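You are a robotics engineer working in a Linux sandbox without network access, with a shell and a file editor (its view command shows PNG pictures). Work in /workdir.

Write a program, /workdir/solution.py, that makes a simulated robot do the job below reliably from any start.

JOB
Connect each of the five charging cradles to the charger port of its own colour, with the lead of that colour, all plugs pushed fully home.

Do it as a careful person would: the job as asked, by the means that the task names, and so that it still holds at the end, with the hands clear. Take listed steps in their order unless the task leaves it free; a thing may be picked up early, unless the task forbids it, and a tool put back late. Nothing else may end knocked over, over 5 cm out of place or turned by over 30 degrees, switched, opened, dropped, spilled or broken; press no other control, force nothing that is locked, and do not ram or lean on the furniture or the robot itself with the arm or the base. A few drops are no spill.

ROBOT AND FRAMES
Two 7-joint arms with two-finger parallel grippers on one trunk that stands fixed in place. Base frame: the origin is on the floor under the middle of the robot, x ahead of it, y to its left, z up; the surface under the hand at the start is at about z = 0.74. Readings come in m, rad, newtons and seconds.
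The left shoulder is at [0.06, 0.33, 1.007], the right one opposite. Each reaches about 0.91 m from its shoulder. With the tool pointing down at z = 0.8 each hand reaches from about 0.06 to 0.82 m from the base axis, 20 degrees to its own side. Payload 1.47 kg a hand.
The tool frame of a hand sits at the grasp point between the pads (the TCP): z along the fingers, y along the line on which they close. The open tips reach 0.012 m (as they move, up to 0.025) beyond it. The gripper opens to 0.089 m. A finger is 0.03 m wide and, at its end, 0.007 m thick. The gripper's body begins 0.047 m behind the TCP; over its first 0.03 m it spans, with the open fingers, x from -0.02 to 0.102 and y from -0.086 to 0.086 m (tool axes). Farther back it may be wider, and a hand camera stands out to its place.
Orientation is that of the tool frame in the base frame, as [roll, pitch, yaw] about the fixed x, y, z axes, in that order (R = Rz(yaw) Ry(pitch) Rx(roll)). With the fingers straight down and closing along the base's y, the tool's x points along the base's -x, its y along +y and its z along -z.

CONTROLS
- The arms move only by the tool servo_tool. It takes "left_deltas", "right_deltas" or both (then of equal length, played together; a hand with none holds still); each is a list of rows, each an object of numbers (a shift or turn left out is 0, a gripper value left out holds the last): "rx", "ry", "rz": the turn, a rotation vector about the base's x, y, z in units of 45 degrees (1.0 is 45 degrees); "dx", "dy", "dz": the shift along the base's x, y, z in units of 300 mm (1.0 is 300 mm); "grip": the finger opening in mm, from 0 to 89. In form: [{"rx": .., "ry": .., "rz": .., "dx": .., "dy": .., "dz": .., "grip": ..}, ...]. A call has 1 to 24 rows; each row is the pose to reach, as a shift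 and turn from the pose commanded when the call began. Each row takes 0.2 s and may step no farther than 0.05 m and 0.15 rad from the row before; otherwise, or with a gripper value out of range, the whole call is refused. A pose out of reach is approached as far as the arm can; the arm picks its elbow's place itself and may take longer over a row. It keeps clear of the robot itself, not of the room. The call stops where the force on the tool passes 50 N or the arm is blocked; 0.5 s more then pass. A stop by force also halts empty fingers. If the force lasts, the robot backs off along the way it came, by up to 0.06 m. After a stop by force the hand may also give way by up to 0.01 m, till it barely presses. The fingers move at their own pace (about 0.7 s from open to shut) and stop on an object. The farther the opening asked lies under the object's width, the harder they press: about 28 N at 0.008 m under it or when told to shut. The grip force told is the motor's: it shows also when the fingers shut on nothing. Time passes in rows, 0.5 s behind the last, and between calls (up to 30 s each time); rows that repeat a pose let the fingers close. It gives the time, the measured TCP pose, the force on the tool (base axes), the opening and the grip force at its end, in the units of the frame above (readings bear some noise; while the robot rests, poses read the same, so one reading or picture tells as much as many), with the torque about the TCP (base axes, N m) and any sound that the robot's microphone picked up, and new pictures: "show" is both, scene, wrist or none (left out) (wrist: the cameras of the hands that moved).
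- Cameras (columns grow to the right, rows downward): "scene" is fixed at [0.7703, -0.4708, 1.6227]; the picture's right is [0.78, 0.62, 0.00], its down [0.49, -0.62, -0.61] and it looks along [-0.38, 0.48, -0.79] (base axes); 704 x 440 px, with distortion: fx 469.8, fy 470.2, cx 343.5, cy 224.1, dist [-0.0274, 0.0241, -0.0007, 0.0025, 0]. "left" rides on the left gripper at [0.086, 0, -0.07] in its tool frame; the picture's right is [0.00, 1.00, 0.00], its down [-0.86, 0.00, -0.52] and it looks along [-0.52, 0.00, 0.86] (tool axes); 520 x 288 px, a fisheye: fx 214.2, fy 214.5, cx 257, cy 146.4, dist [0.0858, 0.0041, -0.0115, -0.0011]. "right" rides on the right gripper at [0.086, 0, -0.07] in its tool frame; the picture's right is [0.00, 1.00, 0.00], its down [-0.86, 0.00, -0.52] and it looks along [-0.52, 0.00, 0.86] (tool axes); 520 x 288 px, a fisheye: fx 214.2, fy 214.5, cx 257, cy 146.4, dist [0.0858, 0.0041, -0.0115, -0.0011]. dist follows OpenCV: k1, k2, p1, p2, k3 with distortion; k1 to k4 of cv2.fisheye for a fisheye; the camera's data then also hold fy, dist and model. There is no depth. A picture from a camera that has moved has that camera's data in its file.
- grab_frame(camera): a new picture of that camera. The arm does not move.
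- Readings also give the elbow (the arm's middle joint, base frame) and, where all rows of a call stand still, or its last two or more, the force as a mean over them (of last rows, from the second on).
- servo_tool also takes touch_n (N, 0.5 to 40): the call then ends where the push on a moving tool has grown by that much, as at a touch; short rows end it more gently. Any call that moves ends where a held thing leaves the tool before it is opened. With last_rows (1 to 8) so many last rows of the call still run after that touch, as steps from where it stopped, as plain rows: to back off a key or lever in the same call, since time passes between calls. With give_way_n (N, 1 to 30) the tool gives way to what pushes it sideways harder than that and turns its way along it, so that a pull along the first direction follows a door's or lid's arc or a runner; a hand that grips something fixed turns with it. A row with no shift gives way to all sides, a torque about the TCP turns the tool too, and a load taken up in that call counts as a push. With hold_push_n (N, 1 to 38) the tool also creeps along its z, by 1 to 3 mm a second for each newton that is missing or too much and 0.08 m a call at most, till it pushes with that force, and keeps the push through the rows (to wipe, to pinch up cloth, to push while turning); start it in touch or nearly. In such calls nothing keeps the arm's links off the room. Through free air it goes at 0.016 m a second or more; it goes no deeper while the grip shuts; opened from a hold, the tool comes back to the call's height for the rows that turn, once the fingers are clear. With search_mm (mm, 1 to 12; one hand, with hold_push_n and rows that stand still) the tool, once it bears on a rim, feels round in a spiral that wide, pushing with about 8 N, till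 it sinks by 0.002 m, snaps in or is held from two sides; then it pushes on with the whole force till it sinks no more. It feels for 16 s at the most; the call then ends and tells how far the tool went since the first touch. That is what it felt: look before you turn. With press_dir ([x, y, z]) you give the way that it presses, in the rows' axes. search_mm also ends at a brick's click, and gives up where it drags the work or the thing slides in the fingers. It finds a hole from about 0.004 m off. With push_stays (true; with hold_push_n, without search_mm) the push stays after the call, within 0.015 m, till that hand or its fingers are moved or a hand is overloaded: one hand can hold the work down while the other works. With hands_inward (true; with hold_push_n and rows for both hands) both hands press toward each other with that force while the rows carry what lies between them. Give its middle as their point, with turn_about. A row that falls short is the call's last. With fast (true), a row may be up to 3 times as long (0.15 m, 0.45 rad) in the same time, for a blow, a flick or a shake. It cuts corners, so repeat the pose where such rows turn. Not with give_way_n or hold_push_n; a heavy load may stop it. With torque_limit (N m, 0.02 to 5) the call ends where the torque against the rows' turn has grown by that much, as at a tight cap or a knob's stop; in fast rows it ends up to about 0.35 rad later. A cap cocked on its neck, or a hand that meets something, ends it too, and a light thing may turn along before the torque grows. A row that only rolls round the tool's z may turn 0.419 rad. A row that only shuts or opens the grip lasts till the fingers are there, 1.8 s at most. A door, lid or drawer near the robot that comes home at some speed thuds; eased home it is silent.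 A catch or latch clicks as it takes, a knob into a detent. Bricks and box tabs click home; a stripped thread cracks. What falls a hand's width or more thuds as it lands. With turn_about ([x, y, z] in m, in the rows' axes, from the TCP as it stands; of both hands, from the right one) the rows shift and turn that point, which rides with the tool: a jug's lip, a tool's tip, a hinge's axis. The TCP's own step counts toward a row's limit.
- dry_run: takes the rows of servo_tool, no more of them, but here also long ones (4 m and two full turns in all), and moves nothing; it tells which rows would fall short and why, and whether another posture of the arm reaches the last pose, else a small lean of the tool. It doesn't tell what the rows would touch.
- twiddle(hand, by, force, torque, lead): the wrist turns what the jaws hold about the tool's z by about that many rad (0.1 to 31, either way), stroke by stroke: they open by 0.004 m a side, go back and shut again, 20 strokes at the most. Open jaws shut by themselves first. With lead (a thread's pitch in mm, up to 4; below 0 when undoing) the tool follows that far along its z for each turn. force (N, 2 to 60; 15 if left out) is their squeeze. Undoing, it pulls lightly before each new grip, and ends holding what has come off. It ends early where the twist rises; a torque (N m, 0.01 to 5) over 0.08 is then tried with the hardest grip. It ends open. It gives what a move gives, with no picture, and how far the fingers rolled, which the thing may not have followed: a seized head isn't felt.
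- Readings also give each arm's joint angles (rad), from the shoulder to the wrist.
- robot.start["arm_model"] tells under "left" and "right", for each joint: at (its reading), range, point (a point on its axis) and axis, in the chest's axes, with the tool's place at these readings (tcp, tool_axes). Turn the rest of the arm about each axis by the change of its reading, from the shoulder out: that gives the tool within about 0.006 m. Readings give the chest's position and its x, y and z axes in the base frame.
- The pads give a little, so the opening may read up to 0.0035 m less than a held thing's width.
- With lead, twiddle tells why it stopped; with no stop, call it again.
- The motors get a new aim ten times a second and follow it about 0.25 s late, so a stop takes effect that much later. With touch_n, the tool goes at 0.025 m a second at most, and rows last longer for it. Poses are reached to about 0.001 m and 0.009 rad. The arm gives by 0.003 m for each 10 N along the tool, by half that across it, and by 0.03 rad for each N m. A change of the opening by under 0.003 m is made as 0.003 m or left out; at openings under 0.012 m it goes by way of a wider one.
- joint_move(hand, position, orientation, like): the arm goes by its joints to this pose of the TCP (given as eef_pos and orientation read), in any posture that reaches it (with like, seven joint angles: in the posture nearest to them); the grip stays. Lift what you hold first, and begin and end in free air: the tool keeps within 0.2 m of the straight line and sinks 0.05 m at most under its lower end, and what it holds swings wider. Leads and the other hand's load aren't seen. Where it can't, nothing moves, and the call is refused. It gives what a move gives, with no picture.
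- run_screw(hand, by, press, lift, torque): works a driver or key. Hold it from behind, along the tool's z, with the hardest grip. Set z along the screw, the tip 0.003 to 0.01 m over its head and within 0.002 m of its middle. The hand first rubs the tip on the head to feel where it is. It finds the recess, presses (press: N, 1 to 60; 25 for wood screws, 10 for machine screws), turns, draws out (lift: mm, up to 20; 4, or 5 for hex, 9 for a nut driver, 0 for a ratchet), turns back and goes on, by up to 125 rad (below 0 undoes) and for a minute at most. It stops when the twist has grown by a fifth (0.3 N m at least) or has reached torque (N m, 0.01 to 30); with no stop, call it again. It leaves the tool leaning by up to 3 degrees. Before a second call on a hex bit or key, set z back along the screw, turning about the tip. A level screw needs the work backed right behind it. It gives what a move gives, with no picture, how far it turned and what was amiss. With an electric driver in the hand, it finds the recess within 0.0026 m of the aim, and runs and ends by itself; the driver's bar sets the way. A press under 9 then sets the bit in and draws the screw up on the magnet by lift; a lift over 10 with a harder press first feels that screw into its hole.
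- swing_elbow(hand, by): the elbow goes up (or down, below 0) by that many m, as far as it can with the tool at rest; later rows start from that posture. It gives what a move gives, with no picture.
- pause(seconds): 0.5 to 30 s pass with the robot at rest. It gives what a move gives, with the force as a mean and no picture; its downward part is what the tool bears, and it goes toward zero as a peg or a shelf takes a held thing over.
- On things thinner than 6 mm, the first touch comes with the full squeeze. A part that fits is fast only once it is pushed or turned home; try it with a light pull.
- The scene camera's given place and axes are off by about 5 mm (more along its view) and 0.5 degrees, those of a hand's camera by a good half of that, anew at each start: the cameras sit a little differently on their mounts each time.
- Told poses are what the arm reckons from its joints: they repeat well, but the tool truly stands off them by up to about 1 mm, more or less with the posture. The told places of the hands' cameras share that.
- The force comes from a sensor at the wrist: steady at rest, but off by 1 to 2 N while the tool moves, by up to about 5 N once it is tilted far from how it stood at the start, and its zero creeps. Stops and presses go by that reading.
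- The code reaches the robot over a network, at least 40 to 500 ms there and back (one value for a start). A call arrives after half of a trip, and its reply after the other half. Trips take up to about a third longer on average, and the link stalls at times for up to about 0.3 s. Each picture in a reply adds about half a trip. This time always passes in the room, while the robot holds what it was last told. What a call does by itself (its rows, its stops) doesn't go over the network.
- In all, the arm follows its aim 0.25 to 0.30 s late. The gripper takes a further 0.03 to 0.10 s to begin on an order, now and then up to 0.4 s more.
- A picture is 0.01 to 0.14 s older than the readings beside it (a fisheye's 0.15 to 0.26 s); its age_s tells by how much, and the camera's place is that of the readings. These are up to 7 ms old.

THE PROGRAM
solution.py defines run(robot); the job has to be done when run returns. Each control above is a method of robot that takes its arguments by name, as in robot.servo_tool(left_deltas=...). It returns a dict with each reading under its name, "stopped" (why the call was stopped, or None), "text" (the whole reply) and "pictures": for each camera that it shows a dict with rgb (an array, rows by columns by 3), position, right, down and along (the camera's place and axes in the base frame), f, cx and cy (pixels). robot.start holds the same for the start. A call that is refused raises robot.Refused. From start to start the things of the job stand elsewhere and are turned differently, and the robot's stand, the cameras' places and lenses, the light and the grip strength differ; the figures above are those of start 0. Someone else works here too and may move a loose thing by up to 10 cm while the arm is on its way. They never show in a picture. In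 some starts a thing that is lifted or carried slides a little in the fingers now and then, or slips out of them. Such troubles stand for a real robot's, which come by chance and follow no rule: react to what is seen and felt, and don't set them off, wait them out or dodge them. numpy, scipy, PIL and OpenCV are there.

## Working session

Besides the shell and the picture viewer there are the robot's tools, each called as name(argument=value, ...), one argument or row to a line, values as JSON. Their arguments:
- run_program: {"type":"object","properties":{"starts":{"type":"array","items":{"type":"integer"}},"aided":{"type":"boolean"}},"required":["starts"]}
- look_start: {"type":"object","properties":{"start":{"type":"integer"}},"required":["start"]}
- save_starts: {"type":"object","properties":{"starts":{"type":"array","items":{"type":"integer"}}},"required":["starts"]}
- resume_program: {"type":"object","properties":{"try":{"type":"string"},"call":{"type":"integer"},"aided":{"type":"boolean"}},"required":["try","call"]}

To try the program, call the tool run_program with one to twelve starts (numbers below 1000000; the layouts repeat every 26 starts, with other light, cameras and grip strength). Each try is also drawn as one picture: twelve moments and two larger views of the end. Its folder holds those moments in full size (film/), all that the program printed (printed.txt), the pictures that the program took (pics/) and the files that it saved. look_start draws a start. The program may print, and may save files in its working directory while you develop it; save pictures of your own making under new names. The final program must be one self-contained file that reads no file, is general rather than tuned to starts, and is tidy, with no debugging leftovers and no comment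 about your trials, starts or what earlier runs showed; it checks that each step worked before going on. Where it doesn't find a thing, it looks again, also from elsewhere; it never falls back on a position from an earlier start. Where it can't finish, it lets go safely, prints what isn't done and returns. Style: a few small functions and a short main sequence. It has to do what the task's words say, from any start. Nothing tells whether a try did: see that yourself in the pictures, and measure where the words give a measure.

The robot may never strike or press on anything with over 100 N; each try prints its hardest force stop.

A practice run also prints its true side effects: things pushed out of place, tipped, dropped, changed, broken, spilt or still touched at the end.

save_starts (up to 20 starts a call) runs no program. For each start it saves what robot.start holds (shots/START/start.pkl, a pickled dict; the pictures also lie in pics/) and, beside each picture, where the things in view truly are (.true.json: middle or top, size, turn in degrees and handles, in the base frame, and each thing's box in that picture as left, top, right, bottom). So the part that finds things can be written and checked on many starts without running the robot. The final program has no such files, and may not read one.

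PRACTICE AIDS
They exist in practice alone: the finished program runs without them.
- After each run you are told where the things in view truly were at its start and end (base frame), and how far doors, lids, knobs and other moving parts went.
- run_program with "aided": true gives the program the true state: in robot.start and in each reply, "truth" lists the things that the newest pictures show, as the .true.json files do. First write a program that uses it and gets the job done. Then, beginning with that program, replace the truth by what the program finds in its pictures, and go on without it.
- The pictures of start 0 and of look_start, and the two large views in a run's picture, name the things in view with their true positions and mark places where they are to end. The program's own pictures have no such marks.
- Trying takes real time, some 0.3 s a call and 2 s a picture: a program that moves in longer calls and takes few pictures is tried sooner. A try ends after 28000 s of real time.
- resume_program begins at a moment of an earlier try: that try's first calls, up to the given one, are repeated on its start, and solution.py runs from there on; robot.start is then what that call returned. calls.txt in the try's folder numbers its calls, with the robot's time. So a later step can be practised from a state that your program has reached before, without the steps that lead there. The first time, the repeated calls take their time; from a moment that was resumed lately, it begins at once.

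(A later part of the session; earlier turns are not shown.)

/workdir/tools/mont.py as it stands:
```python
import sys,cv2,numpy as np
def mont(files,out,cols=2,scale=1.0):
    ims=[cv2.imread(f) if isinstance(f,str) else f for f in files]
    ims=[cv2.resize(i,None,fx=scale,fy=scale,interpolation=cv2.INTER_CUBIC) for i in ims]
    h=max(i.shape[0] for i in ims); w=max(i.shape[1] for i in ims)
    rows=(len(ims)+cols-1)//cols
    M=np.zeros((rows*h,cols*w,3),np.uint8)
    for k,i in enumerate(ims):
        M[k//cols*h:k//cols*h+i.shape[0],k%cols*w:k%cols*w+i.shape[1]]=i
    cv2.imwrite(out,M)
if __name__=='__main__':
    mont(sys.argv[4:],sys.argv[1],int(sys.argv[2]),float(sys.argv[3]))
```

```bash
cd /workdir && sed -n 680,1100p main.py; cat tools/dev.py; cat tools/ed.py; cat tools/res.py; cat tools/lg.sh
```

```text
def haul(bench, colour):
    """How far, and which way, a lead has to travel along the row."""
    return bench.middle_for(colour) - np.mean([end[1] for end in bench.ends(colour)])


def effort(bench, colour):
    """Low for a lead that is begun or has little in its way, high for one that has to cross the others."""
    far = abs(haul(bench, colour))
    return len(in_the_way(bench, colour)) + 2 * len(bench.empty_sockets(colour)) + 6 * (far > 0.18) + far + bench.setbacks[colour]


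def lead_move(bench, colour):
    """The next move of a lead.  It keeps its U without a twist: the plug on the side it travels to goes first."""
    way = np.sign(haul(bench, colour)) or 1
    plugs = sorted(bench.plugs[colour], key=lambda plug: way * plug.place[1])
    names = sorted(bench.empty_sockets(colour), key=lambda name: way * bench.sockets[name][1])
    if len(plugs) == 1:
        name = min(names, key=lambda name: distance(bench.sockets[name], plugs[0].place))
        return Move(colour, plugs[0], name, True, bench.sockets[name] - [0.2, 0, 0])
    near, far = (bench.sockets[name] for name in names)
    slack = distance(far, plugs[0].place) < SPAN
    if not slack and way * (plugs[1].place[1] - near[1]) > -0.05:
        return Move(colour, plugs[0], names[0], True, near - [0.2, 0.1 * way, 0])
    return Move(colour, plugs[1], names[1], slack, near - [0.22, -0.04 * way, 0])


def next_move(bench):
    """Goes on with the easiest lead, but first takes plugs out of its way; None if no plug is left to move."""
    bench.find_loose_plugs()
    colours = [colour for colour in COLOURS if bench.plugs[colour] and bench.setbacks[colour] < 14]
    if not colours:
        return None
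    colour = min(colours, key=lambda colour: effort(bench, colour))
    log("effort", {c: round(effort(bench, c), 1) for c in colours}, quiet=True)
    for other, plug in sorted(in_the_way(bench, colour), key=lambda item: -abs(item[1].place[1] - bench.middle_for(colour))):
        if bench.setbacks[other] < 4:
            return Move(other, plug, None, False, middle_of(plug), colour)
    return lead_move(bench, colour)


# ---------------------------------------------------------------- handling a plug

def hover(bench, grasp, opening=OPENING):
    """Brings the open hand above a grasp, by way of a fresh posture if the arm winds up; tells whether it got there."""
    arm = grasp.arm
    for last_try in (False, True):
        bench.make_room(arm, grasp.place)
        arm.rise(TABLE + 0.11)
        arrived = arm.go_with(np.array([*grasp.place[:2], PLUG_Z + HOVER]), grasp.yaw, grasp.tilt, grip=opening)
        if last_try or not arm.wound_up():
            return arrived
        arm.unwind()


def grasp_for(bench, move, hold, margin=ROW_MARGINS[0]):
    """The best grasp at this hold, if possible one that goes straight home; None if there is none."""
    direct = move.homeward and hold.back == BY_BODY and bench.direct_grasp(move.plug, move.socket)
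    return direct or bench.shifting_grasp(hold, move.stop, margin)


def inspect(bench, move):
    """Looks at the plug from just above it, following it if it lies elsewhere; gives the view and the move, or None."""
    seen = None
    for _ in range(3):
        guess = move.plug
        behind = (bench.shifting_grasp(Hold(BY_BODY, middle_of(guess) - [back, 0, 0], 0), move.stop) for back in (0.03, 0.06, 0.09))
        grasp = grasp_for(bench, move, hold_on(guess, BY_BODY)) or next(filter(None, behind), None)
        if grasp is None:
            break
        hover(bench, grasp)
        view = grasp.arm.look()
        found = find_plugs(view, move.colour, bench.open_table(middle_of(guess), 0.04))
        log("inspect", grasp.arm.name, [show(p) for p in found], truth=move.colour)
        if not found:
            break
        move = move._replace(plug=min(found, key=lambda plug: distance(middle_of(plug), middle_of(guess))))
        seen = view, move
        if distance(move.plug.place, guess.place) < 0.008 and abs(wrap(move.plug.yaw - guess.yaw)) < 0.25:
            break
    return seen


def choose_hold(bench, view, move):
    """The plug's body if that lies free; else its barrel or cord, where the fingers have room.  Gives hold and grasp."""
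    def cost(hold):
        failures = sum(distance(hold.point, point) < 0.008 for point in bench.failed_holds)
        if hold.back == BY_BODY:
            return 0.4 * (failures + bool(crossed))
        return 0.4 * failures + 0.15 * bench.draws[colour] + abs(hold.back - BY_BODY) + 3 * clutter(view, colour, hold).sum()

    colour, plug = move.colour, move.plug
    crossed = crossing(view, colour, plug)
    holds = [hold for hold in trace_lead(view, colour, plug) if hold.back > max(crossed, BODY) + FINGER_HALF + 0.002]
    holds += [hold_on(plug, BY_BODY)] + [hold_on(plug, BY_BARREL)] * (not crossed)
    log("crossed", round(crossed, 3), clutter(view, colour, hold_on(plug, BY_BODY)).round(3), [(round(h.back, 3), round(cost(h), 2)) for h in sorted(holds, key=cost)[:3]], len(holds))
    choices = sorted((cost(hold) + 0.5 * (margin < 0), margin, hold.back, hold) for hold in holds for margin in ROW_MARGINS)
    options = ((hold, grasp_for(bench, move, hold, margin)) for _, margin, _, hold in choices)
    return next((option for option in options if option[1]), (None, None))


def holds_plug(arm):
    return arm.shut and abs(arm.width - PLUG_WIDTH) < 0.0016


def holds_lead(arm):
    return arm.shut and 0.001 < arm.width < PLUG_WIDTH + 0.0016


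def let_go(arm):
    arm.grip(OPENING)
    arm.shift(HOVER * UP, touch_n=TUG)


def pinch(bench, grasp, opening=OPENING):
    """Brings the fingers down and closes them, unless they meet something; gives how far above their aim they stand."""
    arm, goal = grasp.arm, tool_place(grasp.place, grasp.yaw, grasp.tilt)
    if hover(bench, grasp, opening) and arm.go(goal + 0.012 * UP, grasp.yaw, grasp.tilt, touch_n=4):
        arm.settle_at(goal + 0.012 * UP, grasp.yaw, grasp.tilt)
        arm.shift((goal[2] - arm.position[2]) * UP, pace=0.003, touch_n=4)
        if arm.stopped:
            arm.shift(0.001 * UP)
        if arm.position[2] - goal[2] < CORD:
            arm.grip(0)
    log("pick", round(1000 * grasp.back), arm.name, "tilt", np.degrees(grasp.tilt).round(), "yaw", np.degrees(grasp.yaw).round(), "flip", grasp.flipped,
        "off", (1000 * (arm.position - goal)).round(1), "w", arm.width, "F", arm.force, held=grasp)
    return arm.position[2] - goal[2]


def draw_back(bench, grasp):
    """Draws the held lead along its cord till its plug lies where the fingers were; tells whether that worked."""
    arm, backward = grasp.arm, grasp.yaw + np.pi * (not grasp.flipped)
    goals = (grasp._replace(place=grasp.place + (grasp.back + 0.02) * heading(backward + turn) + 0.015 * UP,
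                            yaw=arm.nearest_yaw(grasp.place, grasp.yaw + turn / 2))
             for turn in sorted(np.arange(-5, 6) * 0.3, key=abs))
    goal = next((goal for goal in goals if bench.can_hold(goal) and 0.04 < bench.face - goal.place[0] < 0.3), None)
    arm.shift(0.012 * UP, touch_n=TUG)
    drawn = goal is not None and arm.go_with(goal.place, goal.yaw, goal.tilt, touch_n=TUG)
    log("pull", drawn, goal and goal.place - grasp.place, arm.position, "w", arm.width, "F", arm.force)
    return drawn and holds_lead(arm)


def carry(bench, grasp, place, yaw):
    """Takes the held plug over the leads to above this pose; stops where a cord tugs or it leaves the fingers."""
    arm = grasp.arm
    bench.make_room(arm, place)
    goal = tool_place(np.array([*place[:2], PLUG_Z + CARRY]), yaw, grasp.tilt)
    lifted = np.array([min(arm.position[0], bench.face - 0.06), arm.position[1], goal[2]])
    arrived = holds_lead(arm) and arm.go(lifted, touch_n=TUG) and holds_lead(arm) and arm.go(goal, yaw, grasp.tilt, touch_n=TUG)
    log("carry", arrived, arm.position, "w", arm.width, "F", arm.force, held=grasp)
    return arrived and holds_lead(arm)


def lay_down(arm):
    """Lowers the held plug till it lies on the table, and lets go."""
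    if holds_lead(arm):
        arm.shift((tool_place((PLUG_Z + 0.0005) * UP, arm.yaw, arm.tilt)[2] - arm.position[2]) * UP, pace=0.005, touch_n=3)
    log("lay", arm.position, "w", arm.width, "F", arm.force)
    let_go(arm)


def shift_plug(bench, grasp, move):
    """Lays the held plug on a bare place, or else back where it was; tells which."""
    pose = bench.bare_spot(grasp, move)
    log("spot", pose)
    arrived = pose is not None and carry(bench, grasp, *pose)
    if not arrived:
        carry(bench, grasp, grasp.place, grasp.yaw)
    lay_down(grasp.arm)
    return arrived


def push(arm, ahead, least):
    """Pushes the plug on till it snaps home or stands firm against at least this force; gives whether it snapped, and its travel."""
    idle = arm.force
    arm.shift(0.022 * ahead, pace=0.0015, touch_n=2.5)
    start, snapped, load, advance = arm.position, arm.snapped, 0, np.inf
    steps = [(round((idle - arm.force) @ ahead, 1), arm.position.tolist())]
    for _ in range(14):
        if snapped or load > FULL_PUSH or (advance < 0.0006 and load > max(least, 7 + 3000 * distance(arm.position, start))):
            break
        before = arm.position
        arm.shift(0.003 * ahead, pace=0.0015)
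        snapped, load, advance = arm.snapped, (idle - arm.force) @ ahead, (arm.position - before) @ ahead
        steps.append((round(load, 1), round(1000 * advance, 1), snapped))
    if snapped:
        arm.shift(0.002 * ahead)
    travel = (arm.position - start) @ ahead
    log("press" if least else "push", snapped, round(1000 * travel, 1), steps, "F", arm.force - idle, "end", arm.position)
    arm.shift(-max((idle - arm.force) @ ahead - 3, 0) / ARM_STIFFNESS * ahead, pace=0.004)
    return snapped, travel


def insert(bench, grasp, socket, high):
    """Pushes the plug, held before its socket and this far down the fingers, home; tells whether it snapped in."""
    arm, yaw, tilt, ahead = grasp.arm, bench.yaw, grasp.tilt, heading(bench.yaw)
    before = arm.sockets[socket] - (BARREL + 0.007) * ahead + high * UP
    for aside, up in AIM_OFFSETS:
        aim = before + aside * heading(yaw + np.pi / 2) + up * UP
        if not (arm.go_with(aim, yaw, tilt, touch_n=TUG) and holds_plug(arm)):
            break
        arm.settle_at(tool_place(aim, yaw, tilt), yaw, tilt)
        log("aim", socket, aside, up, held=grasp, picture=True)
        snapped, travel = push(arm, ahead, 0)
        if not snapped and travel > 0.005:
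            arm.grip(OPENING - 0.004)
            arm.shift(-0.004 * ahead)
            arm.grip(0)
            snapped, _ = push(arm, ahead, 0)
        if snapped:
            let_go(arm)
            bench.filled.add(socket)
            return True
        arm.go_with(aim, yaw, tilt, pace=0.005)
    return False


def take(bench, grasp, move):
    """Picks the plug up by its body and takes it home, or to a better place; tells whether that worked."""
    arm = grasp.arm
    high = pinch(bench, grasp, OPENING - 0.004)
    if not holds_plug(arm):
        let_go(arm)
        return False
    if not grasp.direct:
        return shift_plug(bench, grasp, move)
    if not carry(bench, grasp, arm.sockets[move.socket] - 0.055 * heading(bench.yaw), bench.yaw):
        carry(bench, grasp, grasp.place, grasp.yaw)
        lay_down(arm)
        return False
    if insert(bench, grasp, move.socket, high):
        return True
    shift_plug(bench, grasp, move)
    return False


def free_plug(bench, grasp, move):
    """Takes a plug by its barrel or cord away from what hems it in; tells whether that worked."""
    pinch(bench, grasp, NARROW)
    free = holds_lead(grasp.arm) and (grasp.back == BY_BARREL or draw_back(bench, grasp))
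    if free and grasp.back < BY_CORD:
        return shift_plug(bench, grasp, move)
    lay_down(grasp.arm)
    return free


def make_move(bench, move):
    """Has a close look at the plug and moves it, or frees it first; notes what fails so as not to repeat it."""
    colour, seen = move.colour, inspect(bench, move)
    hold, grasp = choose_hold(bench, *seen) if seen else (None, None)
    if grasp is None:
        bench.setbacks[colour] += 1
        return
    by_body = hold.back == BY_BODY
    if not (take if by_body else free_plug)(bench, grasp, seen[1]):
        bench.failed_holds.append(hold.point)
        bench.setbacks[colour] += 0.5
    bench.draws[colour] = 0 if by_body else bench.draws[colour] + 1
    bench.setbacks[colour] += 0.5 * (not by_body)


def check_sockets(bench):
    """Grips the plug in each socket and presses it fully home; notes which sockets hold one."""
    for arm in bench.arms:
        arm.heard_pop = False
    for socket in sorted(bench.sockets, key=lambda name: bench.sockets[name][1]):
        grasps = [Grasp(arm, arm.sockets[socket] - 0.001 * heading(bench.yaw), bench.yaw, arm.tilt_for((arm.sockets[socket], bench.yaw)))
                  for arm in bench.arms if socket in arm.sockets]
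        grasp = min(grasps, key=lambda grasp: distance(grasp.arm.shoulder, grasp.place), default=None)
        if grasp is not None:
            pinch(bench, grasp)
            if holds_plug(grasp.arm):
                push(grasp.arm, heading(bench.yaw), FIRM_PUSH)
                bench.filled.add(socket)
            elif grasp.arm.shut and grasp.arm.width < CORD:
                bench.filled.discard(socket)
            let_go(grasp.arm)
    log("CHECK", len(bench.filled))


def connect_all(bench):
    """Moves plugs till none is left loose, checking the sockets then and whenever a plug is heard to pop out."""
    checks = 0
    for _ in range(MOST_MOVES):
        move = None if bench.heard_pop() or bench.all_filled() else next_move(bench)
        if move:
            log("MOVE", move.colour, move.socket[1] if move.socket else "X", show(move.plug), move.stop.round(3), move.homeward, move.room_for)
            make_move(bench, move)
        else:
            check_sockets(bench)
            checks += 1
            if (bench.all_filled() and not bench.heard_pop()) or checks == MOST_CHECKS:
                return


def run(robot):
    bench = Bench(robot)
    try:
        bench.survey()
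        for arm in bench.arms:
            bench.measure_sockets(arm)
        connect_all(bench)
    except robot.Refused as refusal:
        print("stopped, because a move was refused:", refusal)
    for arm in bench.arms:
        if holds_lead(arm):
            lay_down(arm)
        arm.rise(TABLE + 0.25)
    for name in itertools.product(COLOURS, KINDS):
        if name not in bench.filled:
            print("not done: the %s %s is not plugged in" % name)


# ================================================================ DEV ONLY
import time as _time
_S = dict(truth=[], clock=0, t0=_time.time(), n=0, calls=0)
np.set_printoptions(suppress=True, linewidth=250, legacy="1.25")
_lines = []


def show(p):
    return "(%.4f %.4f %.0fd q%.2f)" % (*p.place[:2], np.degrees(p.yaw), p.quality)


def _true_plugs(colour=None):
    out = []
    for t in _S["truth"] or []:
        if t["name"].endswith("plug") and (colour is None or t["name"].startswith(colour)):
            y = np.radians(t["yaw"] + 90)
            out.append((np.array(t["centre"]) + 0.013 * heading(y), y, t["tilt"], t["name"]))
    return out


def log(*words, quiet=False, truth=None, held=None, picture=False):
    words = list(words)
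    if held is not None and _S["aided"]:
        arm = held.arm
        _S["robot"].grab_frame(camera=arm.name)
        exp = arm.position - tool_place(np.zeros(3), arm.yaw, arm.tilt)
        ps = _true_plugs()
        if ps:
            p = min(ps, key=lambda p: distance(p[0], exp))
            words += ["| INHAND", (1000 * (p[0] - exp) @ about_z(arm.yaw)).round(1), "dyaw %.0f tilt %.0f" % (np.degrees(wrap(p[1] - arm.yaw)), p[2]), p[0].round(4)]
    if truth and _S["aided"]:
        words += ["| TRUE"] + ["(%.4f %.4f %.3f %.0fd t%.0f)" % (*p[0], np.degrees(wrap(p[1])), p[2]) for p in _true_plugs(truth)]
    line = "%6.1f #%d %s" % (_S["clock"], _S["calls"], " ".join(map(str, words)))
    with open("log.txt", "a") as f:
        f.write(line + "\n")


class _Spy:
    def __init__(self, robot):
        self._r, self.start, self.Refused = robot, robot.start, robot.Refused

    def __getattr__(self, name):
        def call(**kw):
            r = getattr(self._r, name)(**kw)
            _S["calls"] += 1
            _S["clock"] = r.get("clock", _S["clock"])
            if r.get("truth") is not None:
                _S["truth"] = r["truth"]
            if r.get("stopped") and not ("touch_n" in kw and kw["touch_n"] == 2.5):
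                log("  STOP", r["stopped"])
            for l in r["text"].split("\n"):
                if l.startswith("heard") and "snap" not in l or "out of reach" in l:
                    log("  ", l)
            return r
        return call


_look = Arm.look
def _spy_look(self):
    import pickle, os
    shot = self.photograph()
    pickle.dump((self.name, self.camera.place, self.camera.axes, tuple(shot[:3]) + (np.uint8(shot.rgb),), _S["truth"]), open("shot%04d.pkl" % _S["calls"], "wb"))
    return View(self.camera, shot)
Arm.look = _spy_look

_run = run
def run(robot):
    import pickle, traceback
    spy = _Spy(robot)
    _S.update(robot=spy, aided="truth" in robot.start)
    pickle.dump(robot.start, open("start.pkl", "wb"))
    try:
        _run(spy)
    except Exception:
        log(traceback.format_exc())
        print(traceback.format_exc())
    print("clock %.0f wall %.0f calls %d" % (_S["clock"], _time.time() - _S["t0"], _S["calls"]))
s=open('/workdir/main.py').read()
def rep(a,b,n=1):
    global s
    assert s.count(a)>=1,a
    assert n is None or s.count(a)==n,(a,s.count(a))
    s=s.replace(a,b)
def between(a,b,new):
    global s
    i=s.index(a); j=s.index(b,i); s=s[:i]+new+s[j:]
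def save(): open('/workdir/main.py','w').write(s)
import sys,glob,re
# res.py runprefix : one line of events per try
for d in sorted(glob.glob(f'/workdir/runs/{sys.argv[1]}*'),key=lambda d:int(d.split('start')[-1])):
    out=[]; L=open(d+'/log.txt').read().split('\n'); chk=0
    for l in L:
        w=l.split()
        if len(w)<3: continue
        k=w[2]
        if k=='MOVE': out.append(' '+w[3][:3].replace('bla','k').replace('gre','g').replace('red','r').replace('yel','y').replace('blu','b')+w[4][0].upper()+w[1][1:]+':'); mv=True
        elif k=='inspect': out.append('' if w[4].strip()!='[]' else 'i0')
        elif k=='pick':
            wd=float(w[w.index('w')+1]); b=int(w[3])
            if b!=20: out.append('h%d(w%.0f)'%(b,wd*1000))
            elif abs(wd-.012)>=.0016: out.append('(w%.0f)'%(wd*1000))
        elif k=='carry' and w[3]=='False': out.append('!c')
        elif k=='lay': out.append('L')
        elif k=='push': out.append('S' if w[3]=='True' else 'x')
        elif k=='unwind': out.append('u')
        elif k=='refused': out.append('REF')
        elif k=='pull': out.append('D' if w[3]=='True' else '!d')
        elif k=='press': out.append('s' if w[3]=='True' else '.' if abs(float(w[4]))<2.5 else '[%.0f]'%float(w[4]))
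        elif 'out of reach' in l: out.append('R')
        elif k=='Traceback': out.append('TRACE')
        elif k=='heard:' or k=='heard': out.append('<'+w[-1][:6]+'>')
        elif k=='CHECK': out.append('='+w[3])
    print(d.split('/')[-1].replace('_start','_'),'FAIL' if 'not done' in open(d+'/printed.txt').read() else 'ok','|',''.join(out))
#!/bin/bash
# lg.sh run from to [width]
awk -v a=$2 -v b=$3 '{n=substr($2,2)+0; if(n>=a&&n<=b)print}' /workdir/runs/$1/log.txt | grep -v -E ' (face|hole|sockets|mount) ' | sed -e 's/: the force on the tool changed.*/ touch/' -e 's/\[(.*)\] F/F/' | cut -c1-${4:-190}
```

```bash
cd /workdir && python tools/res.py 015 | cut -c1-900; cat tools/top.py; cat tools/sh2.py
```

```text
015_4 ok | uu yX101:L yX130:L yX159:L rC190:S rP228:S gC271:S gP311:S kC350:S kP390:S yC431:h46(w6)DL bC462:h94(w3)DL yP484:S yC518:S bC551:L bC574:L bC598:L bC622:L bC645:L bP669:S bC703:S..........=10
015_12 ok | uu bX97:h42(w8)DL kC124:S kP158:S rX192:L gC235:i0 gC265:i0 gC294:(w20) yX337:h42(w7)DL gX381:i0 gX411:i0 rP440:(w17) rP479:h44(w7)DL rP525:S rC557:S gP608:h118(w14)L gC657:(w20) gC699:h100(w4)!dL yC740:L yP782:S yC833:h60(w3)DL yC876:L yC919:S gC972: bC1001:h52(w3)DL gC1046: bP1079:S bC1135:S gC1187:(w20) gC1233:h118(w3)!dL gP1280:(w20) gP1304:h118(w2)DL gP1335:L gC1361:xxxxxxxL gC1455:S gP1487:xxxxxxxxL gP1588:S..........=10
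015_16 FAIL | u kC93:S kP129:h120(w3)DL yX171:L rC213:S rP264:S gP323:uu(w5) gP373:(w20) gP422:h90(w3)!dL gC477:h136(w2)!dL gP519:i0 gP548:i0 kP577:i0 gP606:i0 kP635:i0 gP664:i0 yC693:L yP738:S yC795:S bP847:h80(w14)L kP887:i0 gP916:i0 bP945:(w20) kP987:i0 bC1016:h122(w2)DL gC1062:S bP1116:i0h68(w3)DL kP1161:i0 bC1190:L bP1233:S bC1289:S kP1341:i0 kP1370:i0 kP1399:i0 kP1428:i0 kP1457:i0 kP1486:i0 kP1515:i0 kP1544:i0 kP1573:i0..(w0).(w0).....=8[6].(w0)[6](w0).....=8.[7](w0).(w0).....=8[7].(w0).(w0).....=8..(w0)[7](w0).....=8[6].(w0).(w0).....=8
015_17 ok | uu gX95:L gX122:L gX147:L rC171:S rP205:(w20) rP225:h42(w7)DL gX261:L rP284:S kX321:L gC346:S kX380:h56(w3)DL gP412:S kP450:Su kC487:S yC524:L yP548:S yC582:uuS bC633:h42(w8)DL bP659:S bC692:S..........=10
015_18 ok | uu rC89:S rP123:S gC157:S gP193:S bX229:L kP252:S kC290:S yC326:L yP350:S yC383:uuSu bC428:L bP452:S bC491:uuS....u......=10
015_19 ok | uu gC92:S gP125:S kP159:S kC194:S yX225:L rP248:S rC284:S yC316:L yP340:S yC378:S bC414:L bP440:S bC477:S...u.......=10
015_20 ok | uu gX83:L kP107:S kC140:S rX176:h42(w7)DL rX201:L gC229:S gP264:S yX298:L yX321:L rC346:S rP383:h44(w0)Lu rP408:h70(w3)DL rP432:S yC464:L yP493:S yC525:S bC558:h42(w7)DL bP586:h42(w7)DL bP613:Su bC652:S.......[7]..=10
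015_21 ok | uu gC92:S gP127:S kP161:S kC195:S yX233:L yX256:L rC279:S rP310:S yC346:L yP370:S yC404:uuS bC451:uL bP479:S bC517:uuR!cL bC554:uuh42(w8)DL bC591:S..........=10
015_22 ok | uREFRu gP94:S gC127:S kP160:S kC192:S yX226:L yX249:L rC276:S rP313:Su yC348:h120(w3)DL bC374:L bP400:h44(w7)DL bP425:S bC459:S yC493:L yP517:S yC558:S...u.......=10
015_23 ok | uu gP89:S gC122:S rP160:S rC193:RR(w20)R rC207:RRh44(w7)DL rC236:S kP268:S kC304:S yC336:L yP362:S yC398:S bC430:L bP454:S bC489:S..........=10
015_24 ok | uu gX89:L kC113:S kP147:S yX184:L yX207:h42(w8)DL rC235:S rP267:S yX304:L gP328:S gC367:S bC402:L bP426:S bC461:S yP496:S yC536:S..........=10
015_25 ok | uu kP88:S kC129:S rX161:L gC185:S gP220:S rP252:S rC291:S bC327:L bP351:S bC386:S yC425:L yP449:S yC486:uuSRu..........=10
import sys; sys.path.insert(0,'/workdir/tools')
from sh import *
import re
def row(run):
    for l in open(f'/workdir/runs/{run}/log.txt'):
        if ' sockets left' in l:
            d=eval(l[l.index('{'):l.rindex('}')+1]); p=d['blue','cradle']; return p[0],p[1]-0.255
def top(run,ns,res=0.0018):
    face,c=row(run); S=shots(run)
    xs=face+np.arange(0.06,-0.42,-res); ys=c+np.arange(0.52,-0.52,-res)
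    G=m.grid(xs[:,None],ys,0.745); best=np.zeros(G.shape[:2]); img=np.zeros(G.shape,np.float32)
    for n in ns:
        v=view(run,n); w=(v.sample(v.clear,G)>0.99)/np.linalg.norm(G-v.position,axis=2); k=w>best
        img[k]=v.sample(v.rgb,G)[k]; best=np.maximum(best,w)
    img=np.ascontiguousarray(img[:,:,::-1].astype(np.uint8))
    for d in (0,.1,.2,.3):
        r=int((0.06+d)/res); img[r,::6]=255
    for y in np.arange(-.4,.5,.1): img[::6,int((0.52-y)/res)]=255
    cv2.putText(img,f'{run[1:3]}_{run[9:]}:{ns[-1]}',(5,img.shape[0]-6),0,0.55,(255,255,255),2)
    return img
def overviews(run):
    """pairs of consecutive overview shots"""
    S=shots(run); P={n:pickle.load(open(f'/workdir/runs/{run}/shot{n:04d}.pkl','rb')) for n in S}
    hi=[n for n in S if P[n][3][0][2]>0.93]
    return [(a,b) for a,b in zip(hi,hi[1:]) if P[a][0]!=P[b][0] and S.index(b)==S.index(a)+1]
if __name__=='__main__':
    o=[]
    for a in sys.argv[2:]:
        r,n=a.split(':'); k,s=r.split('_'); run='%03d_start%s'%(int(k),s); O=overviews(run)
        for p in (O if n=='all' else [min(O,key=lambda p:abs(p[1]-int(q))) for q in n.split(',')]): o.append(top(run,p))
    mont(o,'/workdir/v/a.png',int(sys.argv[1]),{'1':2,'2':1.4,'3':1.0,'4':0.8}[sys.argv[1]])
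import sys; sys.path.insert(0,'/workdir/tools')
from sh import *
# sh2.py cols run:n ...   (run like 12_9)
o=[]
for a in sys.argv[2:]:
    r,n=a.split(':'); k,s=r.split('_'); run='%03d_start%s'%(int(k),s); S=shots(run)
    for q in n.split(','):
        k=min(S,key=lambda s:abs(s-int(q.rstrip('m')))); v=view(run,k); o.append(rgb(v,f'{r}:{k}'))
        if q.endswith('m'): o.append(maps(v))
mont(o,'/workdir/v/a.png',int(sys.argv[1]),{'1':2.5,'2':1.5,'3':1.15,'4':0.9}[sys.argv[1]])
```

```bash
cd /workdir && grep -E 'MOVE|inspect|crossed|pull|plugs (green|black)' runs/015_start16/log.txt | cut -c1-230 | head -90
```

```text
 105.1 #93 plugs green ['(0.5510 0.0139 22d q0.86)', '(0.5756 -0.0272 26d q0.86)'] | TRUE (0.5519 0.0153 0.746 24d t90) (0.5765 -0.0259 0.746 28d t90)
 105.1 #93 plugs black ['(0.5426 -0.1756 -20d q0.90)', '(0.5576 -0.1302 -25d q0.89)', '(0.5562 0.0115 27d q0.53)'] | TRUE (0.5599 -0.1323 0.746 -24d t90) (0.5412 -0.1754 0.746 -20d t90)
 105.1 #93 MOVE black cradle (0.5426 -0.1756 -20d q0.90) [ 0.447 -0.09   0.776] True None
 110.7 #96 inspect right ['(0.5411 -0.1752 -20d q0.88)', '(0.5597 -0.1324 -24d q0.88)'] | TRUE (0.5599 -0.1323 0.746 -24d t90) (0.5412 -0.1754 0.746 -20d t90)
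 110.7 #96 crossed 0 [0.001 0.002] [(0.02, 0.0), (0.042, 0.02), (0.044, 0.02)] 43
 158.2 #129 plugs green ['(0.5233 -0.0237 71d q0.87)', '(0.5738 -0.0341 67d q0.85)'] | TRUE (0.5210 -0.0226 0.746 72d t90) (0.5713 -0.0331 0.746 66d t89)
 158.2 #129 plugs black ['(0.5744 -0.1237 -11d q0.84)', '(0.5615 -0.1200 -10d q0.53)', '(0.4308 -0.2246 154d q0.53)'] | TRUE (0.5768 -0.1255 0.746 -11d t90) (0.6630 -0.3050 0.776 0d t90)
 158.2 #129 MOVE black port (0.5744 -0.1237 -11d q0.84) [ 0.467 -0.05   0.776] True None
 164.3 #133 inspect right ['(0.5757 -0.1249 -11d q0.84)'] | TRUE (0.5768 -0.1255 0.746 -11d t90) (0.6630 -0.3050 0.776 0d t90)
 164.3 #133 crossed 0.036 [0.14  0.127] [(0.12, 0.1), (0.058, 0.1), (0.118, 0.1)] 59
 181.6 #142 pull True [-0.10425455 -0.09343976  0.015     ] [ 0.3575 -0.2279  0.7805] w 0.0028 F [-0.1 -0.1 -0.3]
 237.2 #171 plugs green ['(0.4349 -0.1014 74d q0.77)', '(0.4093 -0.2079 -102d q0.60)', '(0.4172 -0.1530 85d q0.56)'] | TRUE (0.4161 -0.1020 0.746 85d t90) (0.4338 -0.1006 0.746 73d t89)
 237.2 #171 plugs black ['(0.4182 0.6057 8d q0.90)', '(0.4420 -0.1852 33d q0.68)', '(0.4389 -0.1095 76d q0.54)', '(0.4889 -0.3049 155d q0.52)'] | TRUE (0.4396 -0.1825 0.746 35d t90) (0.6630 -0.3050 0.776 0d t90)
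 237.2 #171 MOVE yellow X (0.5787 0.2753 8d q0.86) [0.567 0.274 0.746] False red
 242.7 #174 inspect left ['(0.5789 0.2755 9d q0.90)'] | TRUE (0.5739 0.3238 0.746 8d t90) (0.5809 0.2758 0.746 8d t90)
 242.7 #174 crossed 0 [0. 0.] [(0.02, 0.0), (0.042, 0.02), (0.044, 0.02)] 44
 315.4 #213 plugs green ['(0.4347 -0.1012 74d q0.76)', '(0.4091 -0.2061 -102d q0.65)', '(0.4113 -0.1768 -109d q0.65)'] | TRUE (0.4161 -0.1020 0.746 85d t90) (0.4338 -0.1006 0.746 73d t89)
 315.4 #213 plugs black ['(0.4177 0.6072 12d q0.88)', '(0.4368 -0.1826 30d q0.66)', '(0.4386 -0.1076 77d q0.55)', '(0.4035 -0.2129 35d q0.53)'] | TRUE (0.4396 -0.1825 0.746 35d t90) (0.6630 -0.3050 0.776 0d t90)
 315.4 #213 MOVE red cradle (0.5796 0.1288 -31d q0.90) [0.447 0.026 0.776] True None
 320.1 #216 inspect left ['(0.5808 0.1287 -30d q0.93)', '(0.5567 0.0876 -30d q0.90)'] | TRUE (0.5823 0.1285 0.746 -30d t90) (0.5583 0.0865 0.746 -30d t90)
 320.1 #216 crossed 0 [0. 0.] [(0.02, 0.0), (0.042, 0.02), (0.044, 0.02)] 44
 405.7 #264 plugs green ['(0.4345 -0.1014 74d q0.77)', '(0.4091 -0.2050 -102d q0.69)', '(0.4180 -0.1506 84d q0.61)'] | TRUE (0.4161 -0.1020 0.746 85d t90) (0.4338 -0.1006 0.746 73d t89)
 405.7 #264 plugs black ['(0.4186 0.6062 8d q0.90)', '(0.4434 -0.1855 45d q0.72)', '(0.4384 -0.1097 76d q0.58)', '(0.4883 -0.3059 156d q0.51)'] | TRUE (0.4396 -0.1825 0.746 35d t90) (0.6630 -0.3050 0.776 0d t90)
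 405.7 #264 MOVE red port (0.5558 0.0855 -41d q0.91) [ 0.467 -0.014  0.776] True None
 414.3 #268 inspect right ['(0.5565 0.0859 -42d q0.91)'] | TRUE (0.6630 0.3000 0.776 0d t90) (0.5567 0.0853 0.746 -42d t90)
 414.3 #268 crossed 0 [0. 0.] [(0.02, 0.0), (0.042, 0.02), (0.044, 0.02)] 45
 500.1 #323 plugs green ['(0.4346 -0.1015 74d q0.76)', '(0.4099 -0.1860 -108d q0.70)', '(0.4093 -0.2055 -102d q0.66)'] | TRUE (0.4161 -0.1020 0.746 85d t90) (0.4338 -0.1006 0.746 73d t89)
 500.1 #323 plugs black ['(0.4186 0.6062 7d q0.94)', '(0.4440 -0.1854 45d q0.69)', '(0.4386 -0.1092 76d q0.55)', '(0.4877 -0.3054 156d q0.50)'] | TRUE (0.4396 -0.1825 0.746 35d t90) (0.6630 -0.3050 0.776 0d t90)
 500.1 #323 MOVE green port (0.4099 -0.1860 -108d q0.70) [ 0.467 -0.222  0.776] True None
 517.3 #330 inspect right ['(0.4108 -0.1812 -106d q0.57)'] | TRUE (0.4161 -0.1020 0.746 85d t90) (0.4338 -0.1006 0.746 73d t89)
 517.3 #330 crossed 0 [0.028 0.023] [(0.02, 0.0), (0.082, 0.76), (0.08, 0.85)] 23
 590.7 #373 plugs green ['(0.4460 -0.1052 62d q0.79)', '(0.4106 -0.2037 -98d q0.60)', '(0.4169 -0.1527 78d q0.58)', '(0.4228 -0.1085 88d q0.55)'] | TRUE (0.4247 -0.1043 0.746 78d t90) (0.4453 -0.1046 0.746 61d t90)
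 590.7 #373 plugs black ['(0.4189 0.6059 8d q0.94)', '(0.4430 -0.1849 33d q0.74)', '(0.4493 -0.1111 65d q0.62)'] | TRUE (0.4406 -0.1825 0.746 35d t90) (0.6630 -0.3050 0.776 0d t90)
 590.7 #373 MOVE green port (0.4106 -0.2037 -98d q0.60) [ 0.467 -0.222  0.776] True None
 597.9 #376 inspect right ['(0.4183 -0.1505 77d q0.58)'] | TRUE (0.4247 -0.1043 0.746 78d t90) (0.4453 -0.1046 0.746 61d t90)
 607.6 #381 inspect left ['(0.4151 -0.1629 74d q0.53)', '(0.4239 -0.1046 77d q0.60)'] | TRUE (0.4247 -0.1043 0.746 78d t90) (0.4453 -0.1046 0.746 61d t90)
 611.5 #385 inspect left ['(0.4154 -0.1611 74d q0.52)'] | TRUE (0.4247 -0.1043 0.746 78d t90) (0.4453 -0.1046 0.746 61d t90)
 611.5 #385 crossed 0 [0.226 0.   ] [(0.02, 0.0), (-0.018, 0.38), (0.108, 0.68)] 36
 674.8 #422 plugs green ['(0.4459 -0.1052 62d q0.82)', '(0.4081 -0.2088 -103d q0.66)', '(0.4189 -0.1504 80d q0.59)', '(0.4321 -0.1134 64d q0.52)'] | TRUE (0.4247 -0.1043 0.746 78d t90) (0.4453 -0.1046 0.746 61d t89)
 674.8 #422 plugs black ['(0.4183 0.6060 8d q0.93)', '(0.4426 -0.1854 36d q0.70)', '(0.4502 -0.1102 65d q0.62)', '(0.4869 -0.3033 152d q0.51)'] | TRUE (0.4406 -0.1825 0.746 35d t90) (0.6630 -0.3050 0.776 0d t90)
 674.8 #422 MOVE green port (0.4081 -0.2088 -103d q0.66) [ 0.467 -0.222  0.776] True None
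 681.3 #425 inspect right ['(0.4090 -0.1842 -111d q0.57)'] | TRUE (0.4247 -0.1043 0.746 78d t90) (0.4453 -0.1046 0.746 61d t89)
 685.2 #429 inspect right ['(0.4186 -0.1516 75d q0.55)'] | TRUE (0.4247 -0.1043 0.746 78d t90) (0.4453 -0.1046 0.746 61d t89)
 697.6 #434 inspect left ['(0.4152 -0.1638 74d q0.51)', '(0.4240 -0.1042 77d q0.66)'] | TRUE (0.4247 -0.1043 0.746 78d t90) (0.4453 -0.1046 0.746 61d t89)
 697.6 #434 crossed 0.02 [0.29 0.  ] [(0.09, 0.62), (0.088, 0.67), (0.086, 0.72)] 26
 714.9 #448 pull False None [ 0.3962 -0.2509  0.7814] w 0.0028 F [ 0.6  0.2 -0.2]
 767.4 #477 plugs green ['(0.4458 -0.1048 64d q0.90)', '(0.4259 -0.1053 76d q0.81)', '(0.4109 -0.2035 -104d q0.60)'] | TRUE (0.4241 -0.1044 0.746 76d t90) (0.4449 -0.1034 0.746 63d t89)
 767.4 #477 plugs black ['(0.4186 0.6059 9d q0.93)', '(0.4450 -0.1871 36d q0.68)', '(0.4497 -0.1102 67d q0.62)'] | TRUE (0.4418 -0.1827 0.746 34d t90) (0.6630 -0.3050 0.776 0d t90)
 767.4 #477 MOVE green cradle (0.4458 -0.1048 64d q0.90) [ 0.447 -0.082  0.776] True None
 773.6 #481 inspect left ['(0.4441 -0.1039 64d q0.89)', '(0.4237 -0.1044 75d q0.89)'] | TRUE (0.4241 -0.1044 0.746 76d t90) (0.4449 -0.1034 0.746 63d t89)
 773.6 #481 crossed 0.024 [0.064 0.436] [(0.136, 0.27), (0.138, 0.27), (0.134, 0.27)] 50
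 786.4 #490 pull False None [ 0.4232 -0.2325  0.7785] w 0.0024 F [ 0.5  0.1 -0.4]
 841.2 #519 plugs green ['(0.4429 -0.1035 66d q0.78)', '(0.4104 -0.2019 -103d q0.70)', '(0.4116 -0.1778 -111d q0.62)'] | TRUE (0.4241 -0.1054 0.746 76d t90) (0.4425 -0.1032 0.746 65d t88)
 841.2 #519 plugs black ['(0.4184 0.6054 6d q0.95)', '(0.4435 -0.1853 32d q0.67)', '(0.4472 -0.1098 68d q0.60)', '(0.4873 -0.3040 155d q0.55)'] | TRUE (0.4418 -0.1827 0.746 34d t90) (0.6630 -0.3050 0.776 0d t90)
 841.2 #519 MOVE green port (0.4104 -0.2019 -103d q0.70) [ 0.467 -0.222  0.776] True None
 847.9 #522 inspect right [] | TRUE (0.4241 -0.1054 0.746 76d t90) (0.4425 -0.1032 0.746 65d t88)
 894.6 #548 plugs green ['(0.4432 -0.1038 66d q0.79)', '(0.4108 -0.1869 -108d q0.67)'] | TRUE (0.4241 -0.1054 0.746 76d t90) (0.4425 -0.1032 0.746 65d t88)
 894.6 #548 plugs black ['(0.4187 0.6043 4d q0.97)', '(0.4429 -0.1847 35d q0.69)', '(0.4472 -0.1097 68d q0.60)', '(0.4883 -0.3045 156d q0.51)'] | TRUE (0.4418 -0.1827 0.746 34d t90) (0.6630 -0.3050 0.776 0d t90)
 894.6 #548 MOVE green port (0.4108 -0.1869 -108d q0.67) [ 0.467 -0.222  0.776] True None
 902.3 #551 inspect right [] | TRUE (0.4241 -0.1054 0.746 76d t90) (0.4425 -0.1032 0.746 65d t88)
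 953.0 #577 plugs green ['(0.4108 -0.1874 -108d q0.68)', '(0.4406 -0.1088 49d q0.63)'] | TRUE (0.4241 -0.1054 0.746 76d t90) (0.4425 -0.1032 0.746 65d t88)
 953.0 #577 plugs black ['(0.4184 0.6039 4d q0.96)', '(0.4430 -0.1845 35d q0.68)', '(0.4468 -0.1101 69d q0.62)', '(0.4873 -0.3035 155d q0.55)'] | TRUE (0.4418 -0.1827 0.746 34d t90) (0.6630 -0.3050 0.776 0d t90)
 953.0 #577 MOVE black port (0.4184 0.6039 4d q0.96) [ 0.467 -0.05   0.776] True None
 958.6 #580 inspect left [] | TRUE (0.4418 -0.1827 0.746 34d t90) (0.6630 -0.3050 0.776 0d t90)
1003.6 #606 plugs green ['(0.4432 -0.1037 66d q0.79)', '(0.4108 -0.1876 -108d q0.68)'] | TRUE (0.4241 -0.1054 0.746 76d t90) (0.4425 -0.1032 0.746 65d t88)
1003.6 #606 plugs black ['(0.4181 0.6058 6d q0.93)', '(0.4447 -0.1873 36d q0.67)', '(0.4469 -0.1101 68d q0.64)', '(0.4881 -0.3059 157d q0.51)'] | TRUE (0.4418 -0.1827 0.746 34d t90) (0.6630 -0.3050 0.776 0d t90)
1003.6 #606 MOVE green port (0.4108 -0.1876 -108d q0.68) [ 0.467 -0.222  0.776] True None
1011.4 #609 inspect right [] | TRUE (0.4241 -0.1054 0.746 76d t90) (0.4425 -0.1032 0.746 65d t88)
1061.7 #635 plugs green ['(0.4431 -0.1036 66d q0.78)', '(0.4110 -0.1883 -108d q0.64)', '(0.4105 -0.2034 -103d q0.62)'] | TRUE (0.4241 -0.1054 0.746 76d t90) (0.4425 -0.1032 0.746 65d t88)
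1061.7 #635 plugs black ['(0.4185 0.6058 6d q0.93)', '(0.4426 -0.1846 35d q0.68)', '(0.4472 -0.1095 68d q0.65)'] | TRUE (0.4418 -0.1827 0.746 34d t90) (0.6630 -0.3050 0.776 0d t90)
1061.7 #635 MOVE black port (0.4185 0.6058 6d q0.93) [ 0.467 -0.05   0.776] True None
1067.8 #638 inspect left [] | TRUE (0.4418 -0.1827 0.746 34d t90) (0.6630 -0.3050 0.776 0d t90)
1115.2 #664 plugs green ['(0.4431 -0.1038 66d q0.77)', '(0.4110 -0.1895 -107d q0.63)', '(0.4107 -0.2037 -102d q0.62)'] | TRUE (0.4241 -0.1054 0.746 76d t90) (0.4425 -0.1032 0.746 65d t88)
1115.2 #664 plugs black ['(0.4185 0.6058 7d q0.97)', '(0.4431 -0.1851 32d q0.66)', '(0.4471 -0.1094 68d q0.63)', '(0.4867 -0.3039 156d q0.56)'] | TRUE (0.4418 -0.1827 0.746 34d t90) (0.6630 -0.3050 0.776 0d t90)
1115.2 #664 MOVE green port (0.4110 -0.1895 -107d q0.63) [ 0.467 -0.222  0.776] True None
1121.2 #667 inspect right [] | TRUE (0.4241 -0.1054 0.746 76d t90) (0.4425 -0.1032 0.746 65d t88)
1170.9 #693 plugs green ['(0.4430 -0.1033 66d q0.78)', '(0.4102 -0.2018 -103d q0.70)', '(0.4110 -0.1829 -109d q0.66)', '(0.4181 -0.1461 86d q0.61)'] | TRUE (0.4241 -0.1054 0.746 76d t90) (0.4425 -0.1032 0.746 65d t88)
1170.9 #693 plugs black ['(0.4184 0.6050 4d q0.98)', '(0.4429 -0.1854 32d q0.68)', '(0.4466 -0.1090 68d q0.64)', '(0.4873 -0.3035 155d q0.54)'] | TRUE (0.4418 -0.1827 0.746 34d t90) (0.6630 -0.3050 0.776 0d t90)
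1170.9 #693 MOVE yellow cradle (0.5109 0.2045 -22d q0.88) [ 0.447 -0.018  0.776] False None
1175.2 #696 inspect left ['(0.5106 0.2045 -20d q0.90)'] | TRUE (0.5739 0.3238 0.746 8d t90) (0.5122 0.2046 0.746 -20d t90)
1175.2 #696 crossed 0 [0. 0.] [(0.02, 0.0), (0.042, 0.02), (0.044, 0.02)] 44
1253.6 #738 plugs green ['(0.4425 -0.1039 66d q0.77)', '(0.4102 -0.2032 -102d q0.72)', '(0.4115 -0.1778 -111d q0.61)'] | TRUE (0.4241 -0.1054 0.746 76d t90) (0.4425 -0.1032 0.746 65d t88)
1253.6 #738 plugs black ['(0.4186 0.6060 7d q0.95)', '(0.4429 -0.1847 36d q0.69)', '(0.4465 -0.1094 69d q0.61)', '(0.4869 -0.3031 155d q0.53)'] | TRUE (0.4418 -0.1827 0.746 34d t90) (0.6630 -0.3050 0.776 0d t90)
1253.6 #738 MOVE yellow port (0.5698 0.3239 36d q0.86) [0.467 0.122 0.776] True None
1257.4 #741 inspect left ['(0.5701 0.3247 35d q0.89)'] | TRUE (0.5716 0.3255 0.746 35d t90) (0.4559 -0.0201 0.746 -68d t90)
1257.4 #741 crossed 0 [0. 0.] [(0.02, 0.0), (0.042, 0.02), (0.044, 0.02)] 44
1350.7 #795 plugs green ['(0.4428 -0.1040 66d q0.77)', '(0.4106 -0.1887 -108d q0.68)', '(0.4125 -0.1730 -113d q0.50)'] | TRUE (0.4241 -0.1054 0.746 76d t90) (0.4425 -0.1032 0.746 65d t88)
1350.7 #795 plugs black ['(0.4180 0.6066 8d q0.91)', '(0.4427 -0.1853 32d q0.67)', '(0.4468 -0.1086 68d q0.63)', '(0.4862 -0.3102 178d q0.51)'] | TRUE (0.4418 -0.1827 0.746 34d t90) (0.6630 -0.3050 0.776 0d t90)
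1350.7 #795 MOVE yellow cradle (0.4489 -0.0305 -84d q0.88) [ 0.468 -0.21   0.776] True None
1357.6 #799 inspect right ['(0.4488 -0.0302 -83d q0.90)'] | TRUE (0.6630 0.0220 0.776 0d t90) (0.4484 -0.0319 0.746 -84d t90)
```

```bash
cd /workdir && cat tools/sh.py tools/fiteval.py; python tools/sh2.py 2 15_16:574,580,522,481m; ls runs | wc -l; du -sh runs; df -h /workdir | tail -1
```

```text
import sys,pickle,glob; sys.path.insert(0,'/workdir'); sys.path.insert(0,'/workdir/tools')
import main as m, numpy as np, cv2
from mont import mont
m.log=lambda *a,**k:None
np.set_printoptions(suppress=True,linewidth=200,legacy='1.25')
class Fake: pass
_c={}
def view(run,n):
    run=glob.glob(f'/workdir/runs/{run}')[0]
    if run not in _c:
        rb=Fake(); rb.start=pickle.load(open(run+'/start.pkl','rb')); _c[run]={h:m.Arm(rb,h).camera for h in ('left','right')}
    name,pl,ax,sh,tr=pickle.load(open(f'{run}/shot{n:04d}.pkl','rb'))
    cam=_c[run][name]; cam.place,cam.axes=pl,ax
    v=m.View(cam,m.Shot(*sh[:3],np.float32(sh[3]))); v.truth=tr; v.name=name; v.shot=sh; return v
def shots(run): return sorted(int(f[-8:-4]) for f in glob.glob(f'/workdir/runs/{run}/shot*.pkl'))
def rgb(v,n=''):
    i=v.rgb[:,:,::-1].astype(np.uint8).copy(); cv2.putText(i,f'{n} {v.name[0]}',(5,280),0,0.6,(255,255,255),2); return i
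def maps(v): return np.clip(np.stack([v.colours[c] for c in m.COLOURS],-1)@np.array([[0,0,255],[0,255,0],[255,60,0],[0,255,255],[255,255,255.]]),0,255).astype(np.uint8)
if __name__=='__main__':
    run=sys.argv[1]; mode=sys.argv[2]; S=shots(run); o=[]
    for a in sys.argv[3:]:
        n=min(S,key=lambda s:abs(s-int(a))); v=view(run,n); o.append(rgb(v,n))
        if 'm' in mode: o.append(maps(v))
    mont(o,'/workdir/v/a.png',int(mode[0]),{'2':1.5,'3':1.15,'4':0.9}[mode[0]])
import sys,time; sys.path.insert(0,'/workdir/tools')
from sh import *
from top import row
import re,os
# close-ups used by inspect: compare fits with truth
def cases(runs):
    for run in runs:
        S=shots(run)
        for l in open(f'/workdir/runs/{run}/log.txt'):
            w=l.split()
            if len(w)>3 and w[2]=='MOVE': col=w[3].strip("(',")
            if len(w)>3 and w[2]=='inspect':
                n=int(w[1][1:])
                if n in S: yield run,n,col
if __name__=='__main__':
    runs=[os.path.basename(p) for a in sys.argv[1:] for p in sorted(glob.glob(f'/workdir/runs/{a}*')) if 'sockets left' in open(p+'/log.txt').read()]
    E=[];t=time.time();seen=set()
    for run,n,col in cases(runs):
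        v=view(run,n); tcp=v.shot[0]
        T=[t_ for t_ in v.truth or [] if t_['name'].startswith(col) and t_['name'].endswith('plug') and t_['centre'][2]<0.76]
        if not T: continue
        t_=min(T,key=lambda t_:np.linalg.norm(np.array(t_['centre'])[:2]-tcp[:2])); c=np.array(t_['centre'])
        key=(run,col,tuple(c.round(2)),round(np.arctan2(*v.shot[1][:2,1]),1))
        if key in seen or np.linalg.norm(c[:2]-tcp[:2])>0.07: continue
        seen.add(key)
        xs=np.arange(-.04,.04,.001); G=m.grid(c[0]+xs[:,None],c[1]+xs,m.PLUG_Z)
        P=m.find_plugs(v,col,(G,np.ones(G.shape[:2],bool)))
        if not P: print(run,n,col,'NONE'); E.append(99); continue
        p=min(P,key=lambda p:m.distance(m.middle_of(p),c)); e=1000*np.linalg.norm((p.place-0.013*m.heading(p.yaw)-c)[:2]); dy=np.degrees(m.wrap(p.yaw-np.radians(t_['yaw']+90)))
        E.append(e)
        if e>2 or abs(dy)>6 or p.quality<0.7: print(run,n,col,'e %.1f dyaw %.0f (yaw %.0f) q %.2f z %.3f'%(e,dy,np.degrees(p.yaw),p.quality,c[2]))
    print(len(E),'median %.2f p90 %.2f'%(np.median(E),np.percentile(E,90)),'time',time.time()-t)
58
3.8G	runs
/dev/vda        252G  5.3G   76G   7% /
```

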